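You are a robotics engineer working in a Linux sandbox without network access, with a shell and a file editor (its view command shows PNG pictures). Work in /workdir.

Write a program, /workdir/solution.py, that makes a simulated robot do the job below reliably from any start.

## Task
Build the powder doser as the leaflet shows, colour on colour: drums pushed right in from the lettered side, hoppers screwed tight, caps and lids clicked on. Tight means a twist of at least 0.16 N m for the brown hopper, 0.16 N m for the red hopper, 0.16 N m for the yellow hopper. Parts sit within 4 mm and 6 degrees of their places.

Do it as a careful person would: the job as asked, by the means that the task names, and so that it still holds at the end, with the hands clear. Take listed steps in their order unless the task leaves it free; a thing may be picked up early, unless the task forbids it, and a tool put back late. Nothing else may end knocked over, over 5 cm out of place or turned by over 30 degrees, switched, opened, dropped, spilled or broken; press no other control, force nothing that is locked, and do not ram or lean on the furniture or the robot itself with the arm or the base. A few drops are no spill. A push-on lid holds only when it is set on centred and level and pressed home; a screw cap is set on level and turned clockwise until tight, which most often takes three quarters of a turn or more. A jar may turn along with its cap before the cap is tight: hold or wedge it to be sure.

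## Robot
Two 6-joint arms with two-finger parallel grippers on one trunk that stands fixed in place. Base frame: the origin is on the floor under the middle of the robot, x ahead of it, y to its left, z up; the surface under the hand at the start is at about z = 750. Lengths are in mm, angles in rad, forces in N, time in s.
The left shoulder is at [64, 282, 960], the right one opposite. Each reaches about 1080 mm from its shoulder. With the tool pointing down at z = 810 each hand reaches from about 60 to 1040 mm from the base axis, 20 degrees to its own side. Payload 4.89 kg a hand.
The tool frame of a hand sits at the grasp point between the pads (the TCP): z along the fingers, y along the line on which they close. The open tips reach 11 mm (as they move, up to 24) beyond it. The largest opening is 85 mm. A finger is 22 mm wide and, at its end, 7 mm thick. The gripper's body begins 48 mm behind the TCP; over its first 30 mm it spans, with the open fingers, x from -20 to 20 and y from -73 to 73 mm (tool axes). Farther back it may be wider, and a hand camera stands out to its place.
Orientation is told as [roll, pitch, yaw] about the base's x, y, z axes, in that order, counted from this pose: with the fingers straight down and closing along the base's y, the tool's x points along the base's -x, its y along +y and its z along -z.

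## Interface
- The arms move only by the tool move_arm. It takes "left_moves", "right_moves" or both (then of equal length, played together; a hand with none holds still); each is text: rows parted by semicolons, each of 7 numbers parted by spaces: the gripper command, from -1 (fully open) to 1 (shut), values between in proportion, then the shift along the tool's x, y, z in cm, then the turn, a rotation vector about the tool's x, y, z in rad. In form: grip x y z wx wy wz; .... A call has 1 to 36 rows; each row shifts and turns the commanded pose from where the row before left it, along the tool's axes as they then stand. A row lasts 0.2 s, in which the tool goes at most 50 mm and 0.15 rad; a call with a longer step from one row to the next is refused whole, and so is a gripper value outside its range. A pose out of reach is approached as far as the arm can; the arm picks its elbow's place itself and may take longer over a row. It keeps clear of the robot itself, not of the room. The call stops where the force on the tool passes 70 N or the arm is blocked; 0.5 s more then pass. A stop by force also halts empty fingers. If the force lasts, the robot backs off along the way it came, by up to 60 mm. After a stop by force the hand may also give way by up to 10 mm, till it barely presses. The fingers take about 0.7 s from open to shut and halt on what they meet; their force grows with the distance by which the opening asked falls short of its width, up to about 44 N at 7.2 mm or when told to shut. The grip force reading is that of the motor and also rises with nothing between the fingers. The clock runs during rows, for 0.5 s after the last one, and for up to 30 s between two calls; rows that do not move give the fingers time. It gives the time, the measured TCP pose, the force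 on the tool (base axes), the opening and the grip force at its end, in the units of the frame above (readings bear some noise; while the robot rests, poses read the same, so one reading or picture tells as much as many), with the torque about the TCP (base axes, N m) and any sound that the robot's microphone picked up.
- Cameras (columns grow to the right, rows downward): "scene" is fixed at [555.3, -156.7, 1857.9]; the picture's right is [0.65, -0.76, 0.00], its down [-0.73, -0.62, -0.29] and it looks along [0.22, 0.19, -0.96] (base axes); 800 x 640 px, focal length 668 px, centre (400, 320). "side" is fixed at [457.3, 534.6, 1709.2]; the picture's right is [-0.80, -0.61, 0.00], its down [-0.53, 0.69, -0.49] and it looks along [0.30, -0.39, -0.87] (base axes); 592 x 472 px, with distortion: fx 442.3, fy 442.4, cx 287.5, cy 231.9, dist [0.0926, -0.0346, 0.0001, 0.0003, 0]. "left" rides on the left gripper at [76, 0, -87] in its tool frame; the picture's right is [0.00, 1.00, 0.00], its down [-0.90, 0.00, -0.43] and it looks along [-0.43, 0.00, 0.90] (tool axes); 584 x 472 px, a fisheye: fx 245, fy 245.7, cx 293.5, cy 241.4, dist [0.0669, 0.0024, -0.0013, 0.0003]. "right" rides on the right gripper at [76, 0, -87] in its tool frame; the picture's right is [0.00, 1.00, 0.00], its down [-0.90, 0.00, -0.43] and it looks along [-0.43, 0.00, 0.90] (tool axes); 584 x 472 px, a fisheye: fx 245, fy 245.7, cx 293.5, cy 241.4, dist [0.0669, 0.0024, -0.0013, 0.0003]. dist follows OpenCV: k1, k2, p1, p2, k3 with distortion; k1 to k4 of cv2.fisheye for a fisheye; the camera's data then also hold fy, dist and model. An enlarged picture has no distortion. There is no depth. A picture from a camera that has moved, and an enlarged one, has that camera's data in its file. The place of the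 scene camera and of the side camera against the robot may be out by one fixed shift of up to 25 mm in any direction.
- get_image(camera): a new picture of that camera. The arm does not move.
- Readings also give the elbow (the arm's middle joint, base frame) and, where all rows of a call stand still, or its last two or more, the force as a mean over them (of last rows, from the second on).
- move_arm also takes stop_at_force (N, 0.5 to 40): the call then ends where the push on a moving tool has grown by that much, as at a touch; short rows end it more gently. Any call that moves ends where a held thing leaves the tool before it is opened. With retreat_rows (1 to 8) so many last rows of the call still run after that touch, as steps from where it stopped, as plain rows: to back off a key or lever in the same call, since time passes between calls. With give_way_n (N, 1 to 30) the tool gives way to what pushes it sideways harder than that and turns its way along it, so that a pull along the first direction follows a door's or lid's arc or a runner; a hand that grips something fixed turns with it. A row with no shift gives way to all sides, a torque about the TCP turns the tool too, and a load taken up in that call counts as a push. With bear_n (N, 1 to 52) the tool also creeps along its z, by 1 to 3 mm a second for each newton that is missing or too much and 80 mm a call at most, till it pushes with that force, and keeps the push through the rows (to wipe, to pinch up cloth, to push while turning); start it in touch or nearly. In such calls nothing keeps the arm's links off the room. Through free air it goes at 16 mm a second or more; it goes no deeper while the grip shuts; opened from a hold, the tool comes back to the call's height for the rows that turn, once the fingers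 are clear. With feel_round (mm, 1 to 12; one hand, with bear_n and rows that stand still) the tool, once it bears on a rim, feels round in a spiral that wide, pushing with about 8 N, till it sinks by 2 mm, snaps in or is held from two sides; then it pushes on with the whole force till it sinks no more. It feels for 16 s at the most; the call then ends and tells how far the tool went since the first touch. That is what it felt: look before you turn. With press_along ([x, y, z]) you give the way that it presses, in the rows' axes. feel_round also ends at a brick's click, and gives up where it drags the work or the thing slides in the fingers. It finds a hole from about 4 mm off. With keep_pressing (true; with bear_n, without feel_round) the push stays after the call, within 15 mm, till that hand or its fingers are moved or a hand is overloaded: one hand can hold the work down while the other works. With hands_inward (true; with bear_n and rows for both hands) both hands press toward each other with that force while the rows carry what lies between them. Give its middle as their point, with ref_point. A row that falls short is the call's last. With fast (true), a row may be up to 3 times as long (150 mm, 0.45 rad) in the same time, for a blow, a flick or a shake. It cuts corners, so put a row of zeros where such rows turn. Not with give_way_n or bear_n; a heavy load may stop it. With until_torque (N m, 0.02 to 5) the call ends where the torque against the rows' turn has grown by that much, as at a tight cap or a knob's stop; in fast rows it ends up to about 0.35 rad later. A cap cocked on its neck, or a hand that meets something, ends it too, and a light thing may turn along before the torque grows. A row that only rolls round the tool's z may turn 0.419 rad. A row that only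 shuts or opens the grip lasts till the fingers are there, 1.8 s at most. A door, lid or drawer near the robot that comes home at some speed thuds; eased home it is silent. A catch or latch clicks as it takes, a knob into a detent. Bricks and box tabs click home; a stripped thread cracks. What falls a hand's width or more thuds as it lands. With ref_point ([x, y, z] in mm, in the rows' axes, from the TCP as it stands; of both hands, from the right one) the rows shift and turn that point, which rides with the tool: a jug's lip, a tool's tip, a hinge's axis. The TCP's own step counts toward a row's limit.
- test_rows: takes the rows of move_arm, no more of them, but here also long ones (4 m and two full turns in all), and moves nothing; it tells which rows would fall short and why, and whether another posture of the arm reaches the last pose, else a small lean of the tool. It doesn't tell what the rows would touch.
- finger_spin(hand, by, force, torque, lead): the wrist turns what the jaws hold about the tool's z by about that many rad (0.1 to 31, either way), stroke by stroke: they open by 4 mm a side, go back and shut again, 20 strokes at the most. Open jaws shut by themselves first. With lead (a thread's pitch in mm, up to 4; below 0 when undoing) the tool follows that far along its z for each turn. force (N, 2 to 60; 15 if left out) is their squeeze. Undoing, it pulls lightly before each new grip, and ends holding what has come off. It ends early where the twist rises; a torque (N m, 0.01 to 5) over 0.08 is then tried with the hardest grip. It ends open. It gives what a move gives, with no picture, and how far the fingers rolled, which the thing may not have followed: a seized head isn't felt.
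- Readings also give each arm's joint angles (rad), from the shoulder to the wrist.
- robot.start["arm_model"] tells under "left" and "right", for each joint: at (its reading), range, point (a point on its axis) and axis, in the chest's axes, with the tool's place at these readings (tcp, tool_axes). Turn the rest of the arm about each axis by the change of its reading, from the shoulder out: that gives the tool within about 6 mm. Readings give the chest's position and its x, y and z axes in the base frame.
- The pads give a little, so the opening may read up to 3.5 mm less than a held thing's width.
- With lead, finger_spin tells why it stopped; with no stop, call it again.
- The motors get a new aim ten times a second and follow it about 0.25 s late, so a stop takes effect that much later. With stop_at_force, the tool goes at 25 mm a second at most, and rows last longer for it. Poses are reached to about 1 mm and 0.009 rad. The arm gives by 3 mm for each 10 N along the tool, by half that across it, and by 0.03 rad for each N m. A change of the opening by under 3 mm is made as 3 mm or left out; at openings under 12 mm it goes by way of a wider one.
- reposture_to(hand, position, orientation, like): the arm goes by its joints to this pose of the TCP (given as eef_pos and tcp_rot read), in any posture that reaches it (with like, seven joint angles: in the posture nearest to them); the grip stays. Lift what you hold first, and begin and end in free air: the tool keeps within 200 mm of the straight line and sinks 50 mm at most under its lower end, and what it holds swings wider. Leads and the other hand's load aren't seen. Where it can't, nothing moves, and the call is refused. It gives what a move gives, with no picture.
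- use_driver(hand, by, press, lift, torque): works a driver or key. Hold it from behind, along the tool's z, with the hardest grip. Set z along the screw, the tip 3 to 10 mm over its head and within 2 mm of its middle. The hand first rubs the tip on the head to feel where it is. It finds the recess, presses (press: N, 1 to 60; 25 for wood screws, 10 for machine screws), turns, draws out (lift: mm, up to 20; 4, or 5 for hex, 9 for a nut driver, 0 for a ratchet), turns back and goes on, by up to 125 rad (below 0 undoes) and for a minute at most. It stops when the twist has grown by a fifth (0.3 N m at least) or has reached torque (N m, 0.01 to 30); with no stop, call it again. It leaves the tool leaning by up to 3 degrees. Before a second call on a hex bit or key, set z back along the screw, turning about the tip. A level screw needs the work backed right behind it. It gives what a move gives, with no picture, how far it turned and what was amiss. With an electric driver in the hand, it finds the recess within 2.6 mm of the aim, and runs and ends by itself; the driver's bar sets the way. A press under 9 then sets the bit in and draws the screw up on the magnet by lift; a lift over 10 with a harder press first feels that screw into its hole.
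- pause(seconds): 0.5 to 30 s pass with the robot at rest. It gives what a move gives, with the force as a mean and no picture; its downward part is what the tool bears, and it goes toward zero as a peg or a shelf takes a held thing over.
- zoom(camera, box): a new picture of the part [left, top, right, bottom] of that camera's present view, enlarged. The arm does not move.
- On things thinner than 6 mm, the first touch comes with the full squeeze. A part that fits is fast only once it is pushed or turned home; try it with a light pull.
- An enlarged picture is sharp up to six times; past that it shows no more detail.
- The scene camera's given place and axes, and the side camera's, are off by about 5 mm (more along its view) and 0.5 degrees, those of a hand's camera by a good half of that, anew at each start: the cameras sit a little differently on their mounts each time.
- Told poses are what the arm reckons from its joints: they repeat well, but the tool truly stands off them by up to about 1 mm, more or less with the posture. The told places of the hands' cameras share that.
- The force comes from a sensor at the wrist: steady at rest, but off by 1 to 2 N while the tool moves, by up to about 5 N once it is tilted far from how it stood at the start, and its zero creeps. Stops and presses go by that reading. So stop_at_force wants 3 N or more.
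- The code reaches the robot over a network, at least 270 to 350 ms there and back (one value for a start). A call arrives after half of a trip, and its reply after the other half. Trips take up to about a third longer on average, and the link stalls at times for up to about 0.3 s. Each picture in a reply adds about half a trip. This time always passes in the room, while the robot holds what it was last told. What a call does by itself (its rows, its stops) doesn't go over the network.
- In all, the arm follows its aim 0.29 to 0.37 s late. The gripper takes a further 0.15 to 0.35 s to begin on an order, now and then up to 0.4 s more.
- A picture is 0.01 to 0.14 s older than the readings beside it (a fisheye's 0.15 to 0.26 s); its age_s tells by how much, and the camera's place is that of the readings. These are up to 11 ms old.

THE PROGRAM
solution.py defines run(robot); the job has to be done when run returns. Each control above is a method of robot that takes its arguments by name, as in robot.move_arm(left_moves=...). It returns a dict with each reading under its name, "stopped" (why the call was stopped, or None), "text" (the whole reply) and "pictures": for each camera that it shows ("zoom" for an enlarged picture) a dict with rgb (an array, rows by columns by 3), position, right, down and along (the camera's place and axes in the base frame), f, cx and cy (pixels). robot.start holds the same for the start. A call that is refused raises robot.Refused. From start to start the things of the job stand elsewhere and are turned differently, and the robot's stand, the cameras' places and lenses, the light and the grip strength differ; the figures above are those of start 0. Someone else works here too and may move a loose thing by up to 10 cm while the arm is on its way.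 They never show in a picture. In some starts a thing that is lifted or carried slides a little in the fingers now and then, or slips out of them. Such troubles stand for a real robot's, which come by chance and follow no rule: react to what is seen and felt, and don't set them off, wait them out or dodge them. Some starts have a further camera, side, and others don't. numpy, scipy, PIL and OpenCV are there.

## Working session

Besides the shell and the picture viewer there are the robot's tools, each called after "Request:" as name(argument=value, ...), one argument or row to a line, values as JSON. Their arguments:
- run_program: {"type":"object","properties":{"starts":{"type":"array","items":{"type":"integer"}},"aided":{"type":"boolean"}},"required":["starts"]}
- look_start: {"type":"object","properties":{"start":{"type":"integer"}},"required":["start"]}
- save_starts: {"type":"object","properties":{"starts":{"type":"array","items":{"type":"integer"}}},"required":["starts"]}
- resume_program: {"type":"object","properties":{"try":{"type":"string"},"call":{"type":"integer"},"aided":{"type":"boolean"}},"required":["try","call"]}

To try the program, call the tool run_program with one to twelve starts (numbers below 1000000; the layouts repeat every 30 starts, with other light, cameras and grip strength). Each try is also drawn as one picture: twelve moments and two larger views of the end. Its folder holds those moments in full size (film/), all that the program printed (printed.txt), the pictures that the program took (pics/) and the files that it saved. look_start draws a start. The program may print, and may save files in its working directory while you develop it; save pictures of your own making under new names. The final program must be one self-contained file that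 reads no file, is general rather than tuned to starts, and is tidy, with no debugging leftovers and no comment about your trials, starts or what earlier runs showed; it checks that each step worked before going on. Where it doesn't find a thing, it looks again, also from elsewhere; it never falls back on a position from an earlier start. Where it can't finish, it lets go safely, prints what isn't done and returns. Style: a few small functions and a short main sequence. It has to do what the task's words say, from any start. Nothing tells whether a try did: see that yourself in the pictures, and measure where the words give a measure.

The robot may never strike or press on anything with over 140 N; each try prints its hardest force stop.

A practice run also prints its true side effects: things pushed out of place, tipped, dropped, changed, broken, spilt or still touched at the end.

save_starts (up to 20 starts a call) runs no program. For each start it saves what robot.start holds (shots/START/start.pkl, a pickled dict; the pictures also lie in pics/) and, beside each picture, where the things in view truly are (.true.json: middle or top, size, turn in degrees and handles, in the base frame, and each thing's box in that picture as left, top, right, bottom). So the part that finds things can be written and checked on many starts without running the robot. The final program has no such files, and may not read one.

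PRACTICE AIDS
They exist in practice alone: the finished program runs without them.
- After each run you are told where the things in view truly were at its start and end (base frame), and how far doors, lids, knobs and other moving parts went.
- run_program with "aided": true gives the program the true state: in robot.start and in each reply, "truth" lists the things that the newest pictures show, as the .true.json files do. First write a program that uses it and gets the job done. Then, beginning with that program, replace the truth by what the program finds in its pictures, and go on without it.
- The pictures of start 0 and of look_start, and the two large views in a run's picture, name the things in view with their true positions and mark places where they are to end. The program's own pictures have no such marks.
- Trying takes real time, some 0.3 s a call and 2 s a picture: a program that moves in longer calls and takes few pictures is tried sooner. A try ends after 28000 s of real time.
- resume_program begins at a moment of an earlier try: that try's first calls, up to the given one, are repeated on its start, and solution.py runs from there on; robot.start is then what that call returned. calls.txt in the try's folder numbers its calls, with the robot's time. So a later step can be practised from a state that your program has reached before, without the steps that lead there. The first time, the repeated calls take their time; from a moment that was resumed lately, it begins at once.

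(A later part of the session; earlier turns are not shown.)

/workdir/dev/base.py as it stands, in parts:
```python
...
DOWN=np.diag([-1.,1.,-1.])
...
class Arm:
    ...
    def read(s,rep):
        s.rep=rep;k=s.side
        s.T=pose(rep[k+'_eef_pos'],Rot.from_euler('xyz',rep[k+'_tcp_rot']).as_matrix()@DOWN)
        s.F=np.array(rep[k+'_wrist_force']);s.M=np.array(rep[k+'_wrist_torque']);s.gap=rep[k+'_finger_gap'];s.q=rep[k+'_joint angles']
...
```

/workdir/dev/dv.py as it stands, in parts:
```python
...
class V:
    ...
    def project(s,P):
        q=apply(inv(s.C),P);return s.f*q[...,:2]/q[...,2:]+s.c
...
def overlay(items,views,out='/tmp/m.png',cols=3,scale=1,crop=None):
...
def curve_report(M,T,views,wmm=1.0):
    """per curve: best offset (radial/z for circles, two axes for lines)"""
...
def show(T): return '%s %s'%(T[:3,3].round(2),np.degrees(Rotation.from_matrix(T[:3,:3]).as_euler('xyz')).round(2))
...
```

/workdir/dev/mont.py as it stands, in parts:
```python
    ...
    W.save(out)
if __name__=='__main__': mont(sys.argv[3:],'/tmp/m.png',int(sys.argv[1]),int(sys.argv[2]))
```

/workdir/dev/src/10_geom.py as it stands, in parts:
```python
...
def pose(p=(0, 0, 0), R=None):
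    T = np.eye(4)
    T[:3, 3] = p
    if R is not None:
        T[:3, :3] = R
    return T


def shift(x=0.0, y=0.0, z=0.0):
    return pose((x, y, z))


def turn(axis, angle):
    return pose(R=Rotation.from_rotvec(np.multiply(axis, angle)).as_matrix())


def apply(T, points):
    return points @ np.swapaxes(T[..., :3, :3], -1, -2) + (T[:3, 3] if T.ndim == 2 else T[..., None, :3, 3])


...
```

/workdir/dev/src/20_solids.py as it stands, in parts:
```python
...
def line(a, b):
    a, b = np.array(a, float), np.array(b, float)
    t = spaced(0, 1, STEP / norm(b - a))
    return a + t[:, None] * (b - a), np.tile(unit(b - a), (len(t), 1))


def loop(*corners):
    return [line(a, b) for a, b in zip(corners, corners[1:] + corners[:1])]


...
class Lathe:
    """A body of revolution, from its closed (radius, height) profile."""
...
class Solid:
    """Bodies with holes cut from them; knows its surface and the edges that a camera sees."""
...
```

View /tmp/m1.png

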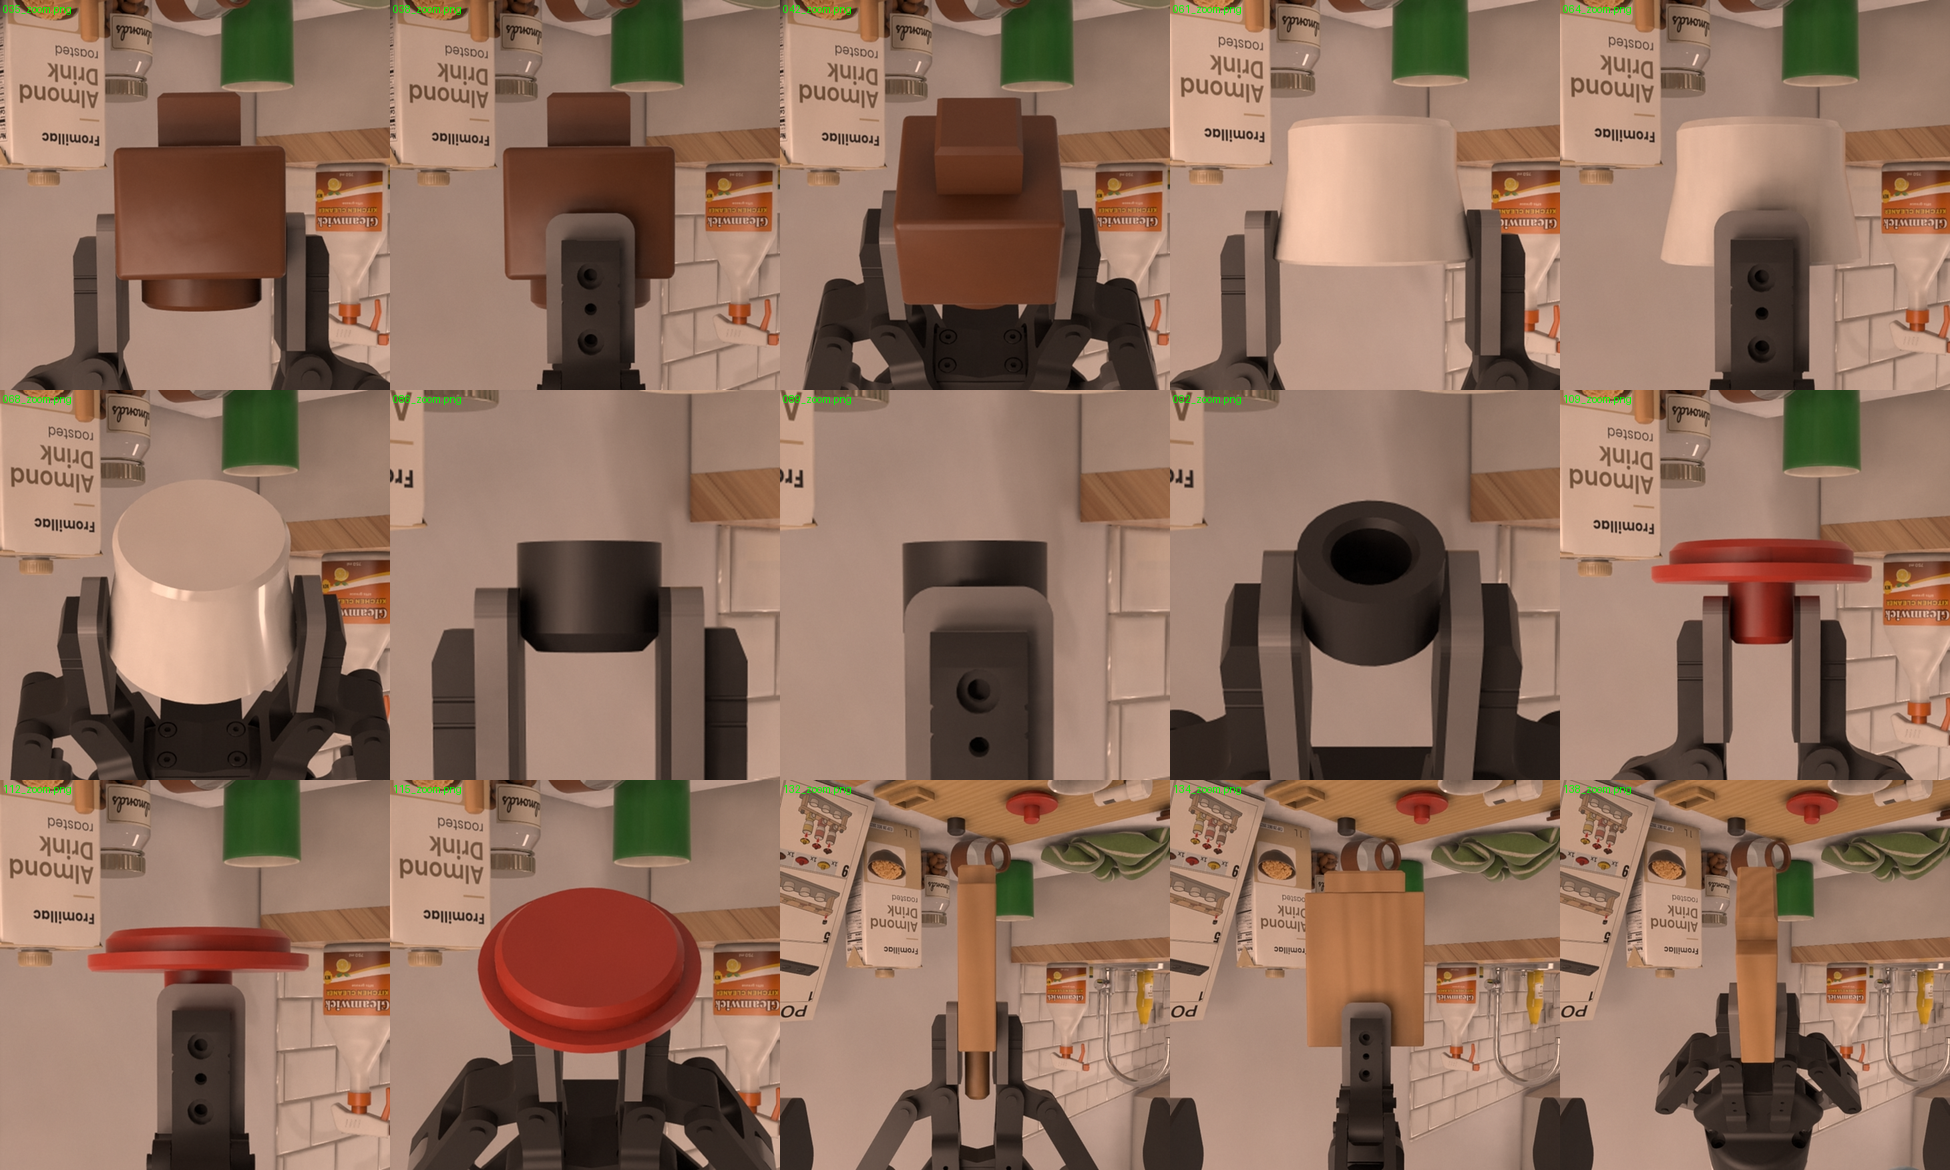

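View /tmp/m.png

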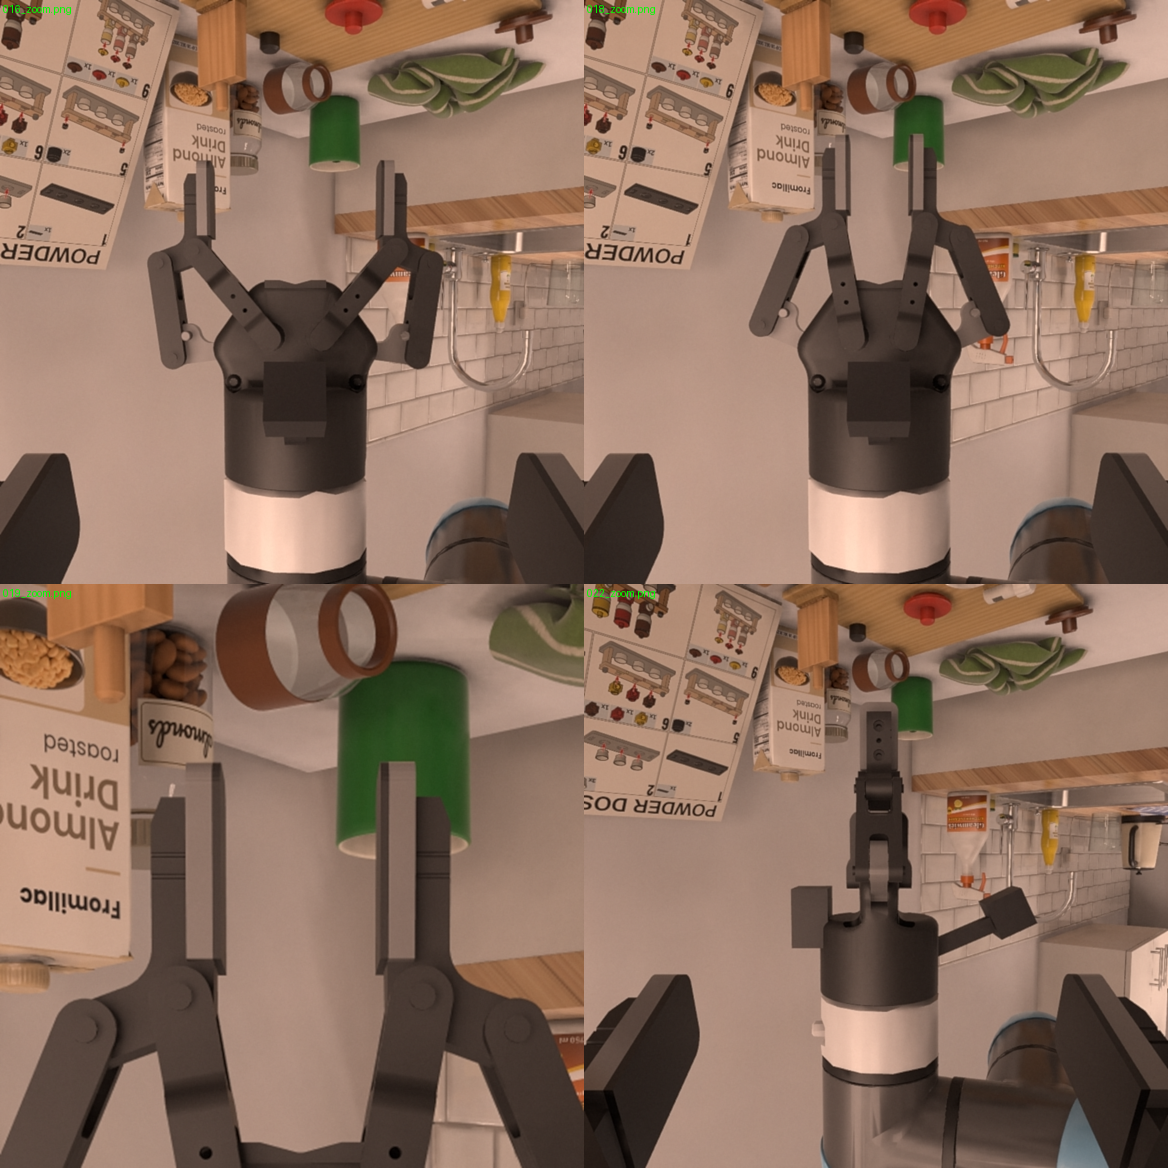

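```bash
cd /workdir
cat > /tmp/c.py <<'EOF'
exec(open('/workdir/dev/dv.py').read())
import re
mR=pickle.load(open('/tmp/mountR.pkl','rb'))
fs=sorted(glob.glob('/workdir/runs/005_start14/pics/*zoom.png'))
tools=[];T=None
for l in open('/workdir/runs/005_start14/printed.txt'):
    if l.startswith('left'):
        m=re.search(r't [\d.]+ \[(.*?)\] \[(.*?)\]',l);T=pose([float(x) for x in m[1].split()],Rotation.from_euler('xyz',[float(x) for x in m[2].split(',')]).as_matrix()@DOWN)
    if l.startswith('zoom'): tools.append(T)
vs=[V(f,mR) for f in fs[3:]]
def rect(v,T,axis,ur,zr,s,depth=0,g=10):
    u,z=np.meshgrid(np.arange(*ur,1/s),np.arange(*zr,1/s));P=np.zeros(u.shape+(3,));P[...,axis]=u;P[...,2]=z;P[...,1-axis]=depth
    m=v.project(apply(T,P.reshape(-1,3))).reshape(u.shape+(2,)).astype(np.float32)
    im=cv2.remap(np.clip((v.rgb/255.)**.7*[255,280,290],0,255).astype(np.uint8),m[...,0],m[...,1],cv2.INTER_CUBIC)
    o=im.copy()
    for a in range(int(np.ceil(ur[0]/g))*g,ur[1],g): x=int((a-ur[0])*s);cv2.line(o,(x,0),(x,9999),(0,255,255),1);cv2.putText(im,str(a),(x+1,10),0,.35,(0,0,255))
    for a in range(int(np.ceil(zr[0]/g))*g,zr[1],g): y=int((a-zr[0])*s);cv2.line(o,(0,y),(9999,y),(0,255,255),1);cv2.putText(im,str(a),(1,y-1),0,.35,(0,0,255))
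    return cv2.addWeighted(im,.75,o,.25,0)
if __name__=='__main__':
    ims=[rect(vs[0],tools[0],1,(-90,90),(-160,30),3),rect(vs[1],tools[1],1,(-90,90),(-160,30),3),rect(vs[3],tools[3],0,(-80,110),(-160,30),3)]
    cv2.imwrite('/tmp/m.png',np.hstack(ims)[...,::-1])
    ims=[rect(vs[4],tools[4],1,(-30,30),(-10,60),9,depth=-22,g=5),rect(vs[7],tools[7],1,(-30,30),(-10,60),9,g=5),rect(vs[13],tools[13],1,(-32,32),(-10,60),9,g=5)]
    cv2.imwrite('/tmp/m1.png',np.hstack(ims)[...,::-1])
EOF
python3 /tmp/c.py
```

```text
(no output)
```

View /tmp/m.png

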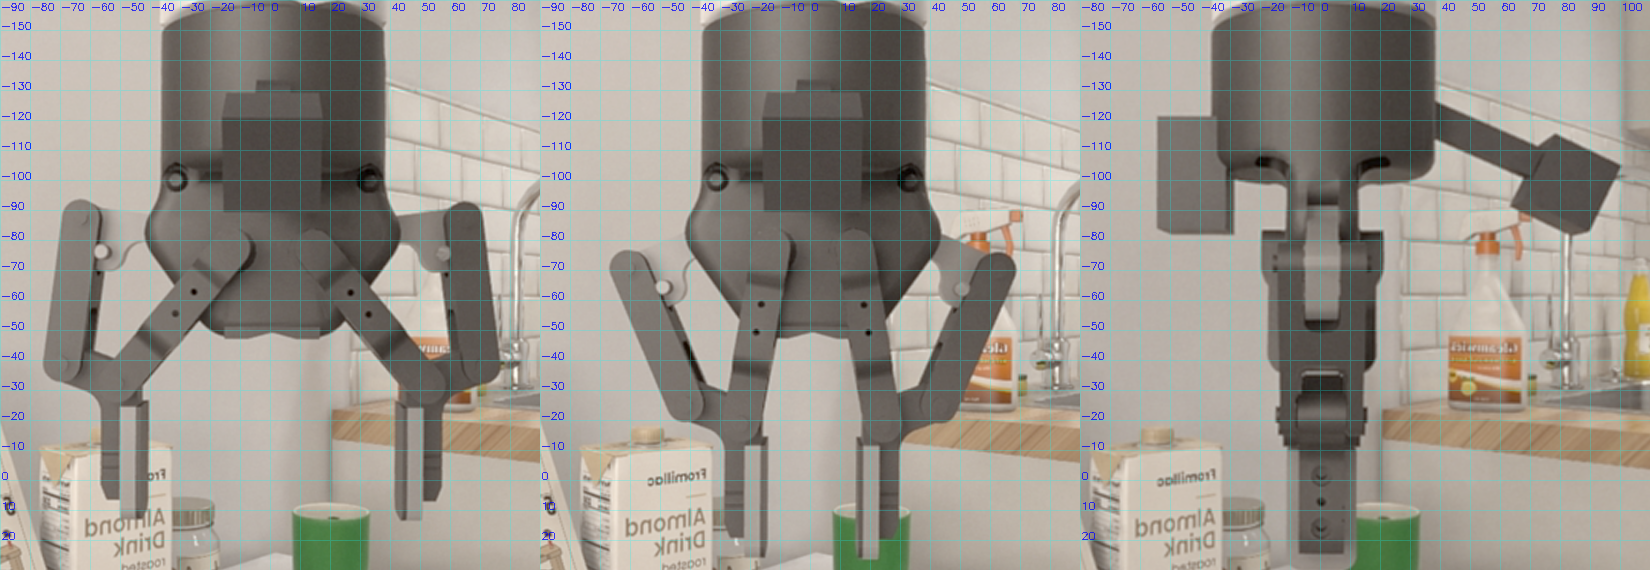

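View /tmp/m1.png

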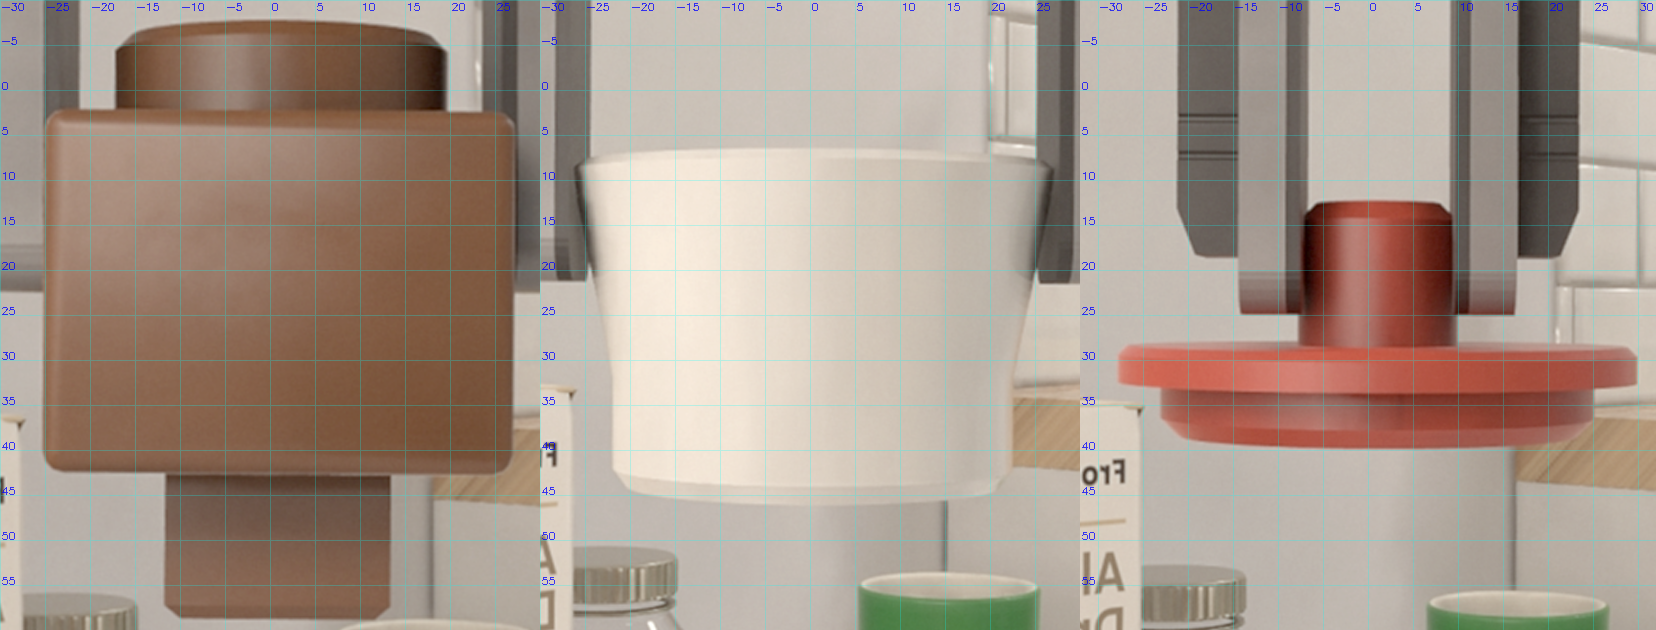

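```bash
cd /workdir
cat > dev/models0.py <<'EOF'
def plinth_model():
    return Solid([Box((110,330),(0,16),rounded=10)],[rod(23.4,(6,16),(0,y)) for y in (-85,0,85)]+[Box((36.8,16.8),(4,16),(0,y)) for y in (-145,145)])
def bridge_model():
    labels=[c for y in (-85,0,85) for c in loop((-25.8,y-18,16),(-15.8,y-18,16),(-15.8,y+18,16),(-25.8,y+18,16))]
    return Solid([Box((56,324),(0,16),rounded=5)],[Box((22.8,22.8),(0,16),(0,y)) for y in (-85,0,85)]+[rod(6.5,(0,16),(0,y)) for y in (-145,145)],labels)
def upright_model():
    return Solid([Box((54,16),(0,68)),Box((36,16),(-9.5,0)),Lathe([(0,68),(6,68),(6,94),(4.2,96),(0,96)])])
def cup_model():
    return Solid([Lathe([(0,0),(20.5,0),(22.3,1.5),(22.3,12),(26.7,36),(24.5,36),(20,12),(18,3),(0,3)],smooth=(3,6))])
def housing_model():
    return Solid([Box((43.4,43.4),(0.3,33.7),rounded=1),Box((22,22),(-13,1)),Lathe([(0,33),(17,33),(17,34),(17,42.5),(15.5,44),(0,44)])],
      [Lathe([(0,44),(13.5,44),(13.5,36),(4,27),(4,20),(0,20)]),Lathe([(0,-21.7),(10.4,-21.7),(10.4,16),(0,16)],shift(z=17)@turn(Y,np.pi/2))])
def drum_model():
    F=turn(Y,np.pi/2)
    return Solid([Lathe([(0,-16),(11.5,-16),(13,-14.2),(13,0),(10,0),(10,35),(8.3,36.7),(0,36.7)],F)],[Box((12,10),(2,11),(21.8,0))],loop((15.8,-5,8.66),(27.8,-5,8.66),(27.8,5,8.66),(15.8,5,8.66))[::2])
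def hopper_model():
    return Solid([Lathe([(17.5,0),(21,0),(21,12),(17.5,12)]),Lathe([(27,42),(28,42),(28,77),(27,77)])],glass=[Lathe([(20,12),(28,32),(28,42),(26,42),(26,32),(18,12)])])
def lid_model():
    return Solid([Lathe([(0,-6),(22,-6),(24,-4),(24,0),(28.8,0),(28.8,3.5),(27.5,4.8),(8.8,4.8),(8.8,18.3),(7.2,20),(0,20)])])
def cap_model():
    return Solid([Lathe([(7.3,0),(11.2,0),(11.2,14.3),(8.5,17),(0,17),(0,13),(6,13),(6,1.3)])])
EOF
cat > /tmp/b.py <<'EOF'
__name__='x'
exec(open('/tmp/c.py').read());exec(open('/workdir/dev/models0.py').read())
hv=vs
for v,T in zip(hv,tools): v.C=inv(T)@v.C
mL=pickle.load(open('/tmp/mountL.pkl','rb'))
fs=sorted(glob.glob('/workdir/runs/004_start14/pics/*zoom.png'));vs=[V(f,mL if i<29 else mR) for i,f in enumerate(fs)]
d=np.radians;H=lambda z:shift(z=z)@pose(R=DOWN)
cases={'housing':(housing_model,shift(557,161,763)@turn(Z,d(74+90)),vs[0:4]),
'cup':(cup_model,shift(525.5,268,749),vs[4:7]),
'drum':(drum_model,shift(605.2,357.8,775)@turn(Z,d(2)),vs[7:11]),
'lid':(lid_model,shift(719.8,358.2,765),vs[11:14]),
'upright':(upright_model,shift(818,269.5,768.5)@turn(Z,d(2)),vs[14:17]),
'hopper':(hopper_model,shift(871,460,781)@turn(Z,d(15))@turn(Y,d(96))@shift(z=-39),vs[26:29]),
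'cap':(cap_model,shift(781,-262.5,760),vs[29:31]),
'hhousing':(housing_model,H(40)@turn(Z,np.pi),hv[4:7]),'hcup':(cup_model,H(44),hv[7:10]),'hcap':(cap_model,H(31.5),hv[10:13]),'hlid':(lid_model,H(33),hv[13:16]),'hupright':(upright_model,H(74),hv[16:19])}
for name in sys.argv[1:]:
    f,T,v=cases[name];M=f()
    T=fit(M,T,v,ws=(5,4,3,2,1.2,.8,.5,.4) if name=='hopper' else (2,1.5,1.2,.8,.5,.4));print(name,show(T))
    pickle.dump(T,open(f'/tmp/T_{name}.pkl','wb'))
    curve_report(M,T,v,1.0)
    overlay([(M,T)],v[:3],out=f'/tmp/o_{name}.png',cols=3,crop=.1)
EOF
python3 /tmp/b.py housing cup drum lid hopper cap hcup hcap hlid hupright | sed 's/  */ /g; s/ sd=[^]]*\]//; s/ n=[0-9]*//' | grep -v "line z"; python3 -c "
import cv2,numpy as np
cv2.imwrite('/tmp/m.png',np.vstack([cv2.imread(f'/tmp/o_{n}.png') for n in 'housing hopper hupright'.split()]))"
```

```text
housing [557.34 160.97 763.09] [ -0.3 0.11 162.99]
 line x at [ 0. -21.7 0.3] d=[-0.06 -0.06] st=0.19
 line x at [ 0. -21.7 33.7] d=[-0.01 -0. ] st=0.73
 line x at [ 0. 21.7 0.3] d=[-0.19 1.02] st=0.77
 line x at [ 0. 21.7 33.7] d=[0.25 0.76] st=0.86
 line y at [-21.7 0. 0.3] d=[0.62 0.1 ] st=0.79
 line y at [-21.7 0. 33.7] d=[-0.04 0.01] st=0.89
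 line y at [21.7 0. 0.3] d=[-0.4 1. ] st=0.94
 line y at [21.7 0. 33.7] d=[0. 0.01] st=0.62
 line x at [ 0. -11. -13.] d=[0.45 0.46] st=0.94
 line x at [ 0. 11. -13.] d=[-0.02 0.02] st=0.97
 line y at [ 11. 0. -13.] d=[-0.14 0.14] st=0.96
 circ r=17.0 at [ 0. 0. 34.] d=[-0.24 0.07] st=0.62
 circ r=17.0 at [ 0. 0. 42.5] d=[ 0.05 -0.05] st=0.73
 circ r=15.5 at [ 0. 0. 44.] d=[-0.14 -0.11] st=0.70
 circ r=13.5 at [-0. 0. 44.] d=[ 0.15 -0.05] st=0.96
 circ r=13.5 at [-0. 0. 36.] d=[ 0.33 -0.85] st=0.77
 circ r=4.0 at [ 0. 0. 27.] d=[ 0.01 -0.07] st=0.77
 circ r=10.4 at [-21.7 0. 17. ] d=[ 0.8 -0.14] st=0.98
cup [524.62 267.73 748.63] [-0.13 0.17 0.03]
 circ r=20.5 at [-0. -0. 0.] d=[-0.2 0.22] st=0.88
 circ r=22.3 at [-0. 0. 1.5] d=[-0.25 -0.06] st=0.73
 circ r=26.7 at [-0. -0. 36.] d=[ 0.26 -0.29] st=0.67
 circ r=24.5 at [ 0. -0. 36.] d=[-0.19 -0.25] st=0.79
 circ r=18.0 at [ 0. -0. 3.] d=[ 0.29 -2.25] st=0.94
drum [605.25 357.86 775.21] [-0.31 -0.17 1.25]
 circ r=11.5 at [-16. 0. -0.] d=[-0.08 -0.06] st=0.54
 circ r=13.0 at [-14.2 -0. -0. ] d=[ 0.32 -0.01] st=0.49
 circ r=13.0 at [ 0. -0. -0.] d=[-0.19 0. ] st=0.74
 circ r=10.0 at [ 0. 0. -0.] d=[0.04 0.07] st=0.84
 circ r=10.0 at [35. -0. 0.] d=[-0.46 0. ] st=0.66
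 circ r=8.3 at [36.7 -0. 0. ] d=[ 0.03 -0.02] st=0.56
 line x at [21.8 -5. 2. ] d=[-0.22 -0.59] st=0.98
 line x at [21.8 5. 2. ] d=[-0.16 0.11] st=0.98
 line y at [15.8 0. 2. ] d=[-0.6 -0.01] st=0.99
 line y at [27.8 0. 2. ] d=[-0.31 0.44] st=0.94
 line x at [21.8 -5. 8.7] d=[0.18 0.02] st=0.95
 line x at [21.8 5. 8.7] d=[-0.04 0. ] st=0.92
lid [719.9 358.35 764.73] [-0.12 -0.26 -0.13]
 circ r=28.8 at [-0. 0. 0.] d=[0.06 0.42] st=0.90
 circ r=28.8 at [-0. 0. 3.5] d=[ 0.12 -0.06] st=0.91
 circ r=27.5 at [-0. 0. 4.8] d=[ 0.37 -0.37] st=0.72
 circ r=8.8 at [-0. -0. 4.8] d=[ 0.24 -0.36] st=0.77
 circ r=8.8 at [-0. -0. 18.3] d=[0.25 0.28] st=0.80
 circ r=7.2 at [ 0. -0. 20.] d=[-0.22 0.47] st=0.73
hopper [830.65 455.61 785.93] [-170.67 82.73 -163.18]
 circ r=17.5 at [0. 0. 0.] d=[0.2 0.55] st=0.55
 circ r=21.0 at [0. 0. 0.] d=[-0.01 0.15] st=0.57
 circ r=21.0 at [ 0. 0. 12.] d=[-0.08 0.13] st=0.89
 circ r=17.5 at [ 0. 0. 12.] d=[ 0.1 -0.11] st=0.99
 circ r=27.0 at [-0. 0. 42.] d=[ 0.51 -0.52] st=0.76
 circ r=28.0 at [-0. 0. 42.] d=[-0.13 -0.63] st=0.77
 circ r=28.0 at [-0. 0. 77.] d=[0.62 0.53] st=0.96
 circ r=27.0 at [-0. 0. 77.] d=[0.88 1.58] st=0.79
cap [ 781.39 -262.46 759.96] [ 0.19 -0.2 -0.01]
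 circ r=11.2 at [0. 0. 0.] d=[0.12 0.24] st=0.87
 circ r=11.2 at [ 0. 0. 14.3] d=[ 0.16 -0.11] st=0.90
 circ r=8.5 at [-0. 0. 17.] d=[-0.15 0.13] st=0.74
hcup [ 0.1 0.27 43.84] [179.68 0.25 179.97]
 circ r=20.5 at [-0. -0. 0.] d=[0.11 0.08] st=0.71
 circ r=22.3 at [-0. 0. 1.5] d=[-0.12 0.6 ] st=0.54
 circ r=26.7 at [-0. -0. 36.] d=[-0.39 -0.22] st=0.69
 circ r=24.5 at [ 0. -0. 36.] d=[ 1.85 -0.17] st=0.64
hcap [-0.49 0.33 32.02] [-179.99 -0.59 -179.99]
 circ r=7.3 at [0. 0. 0.] d=[ 0.11 -0.06] st=0.92
 circ r=11.2 at [0. 0. 0.] d=[0.11 0.1 ] st=0.91
 circ r=11.2 at [ 0. 0. 14.3] d=[ 0.09 -0.3 ] st=0.71
 circ r=8.5 at [-0. 0. 17.] d=[0.13 0.07] st=0.57
 circ r=6.0 at [-0. -0. 1.3] d=[ 0.25 -0.04] st=0.98
hlid [-0.92 0.2 32.67] [179.44 -0.2 179.97]
 circ r=22.0 at [-0. 0. -6.] d=[0.01 0.2 ] st=0.83
 circ r=24.0 at [-0. 0. -4.] d=[0.09 0.13] st=0.78
 circ r=24.0 at [-0. 0. 0.] d=[ 0.14 -0.12] st=0.90
 circ r=28.8 at [-0. 0. 0.] d=[-0.13 0.09] st=0.92
 circ r=28.8 at [-0. 0. 3.5] d=[-0.2 -0.25] st=0.67
 circ r=27.5 at [-0. 0. 4.8] d=[ 0.15 -0.39] st=0.85
 circ r=8.8 at [-0. -0. 4.8] d=[-1.13 -0.59] st=0.94
 circ r=8.8 at [-0. -0. 18.3] d=[-0.4 -0.07] st=0.38
 circ r=7.2 at [ 0. -0. 20.] d=[-0.65 0.13] st=0.73
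hupright [-0.5 0.31 73.53] [ 179.53 0.39 -179.95]
 line x at [ 0. -8. 0.] d=[ 0.04 -0.05] st=0.91
 line x at [ 0. -8. 68.] d=[0.19 0.85] st=0.66
 line x at [0. 8. 0.] d=[-0.03 1.15] st=0.95
 line x at [ 0. 8. 68.] d=[-0.28 0.09] st=0.97
 line y at [-27. 0. 0.] d=[0.4 0.06] st=0.49
 line y at [-27. 0. 68.] d=[0.87 0.61] st=0.98
 line x at [ 0. -8. -9.5] d=[ 0.11 -0.37] st=0.89
 line x at [ 0. -8. 0.] d=[-0.14 0.03] st=0.94
 line x at [ 0. 8. -9.5] d=[0.01 1.67] st=0.96
 line x at [0. 8. 0.] d=[ 0.08 -0. ] st=0.89
 line y at [-18. 0. -9.5] d=[-0.38 0.08] st=0.49
 line y at [-18. 0. 0.] d=[ 0.5 -0.58] st=0.86
 line y at [18. 0. -9.5] d=[-0.09 0.15] st=0.92
 circ r=6.0 at [-0. -0. 94.] d=[-1.26 0.01] st=0.55
 circ r=4.2 at [ 0. -0. 96.] d=[-0.46 -0.93] st=0.19
```

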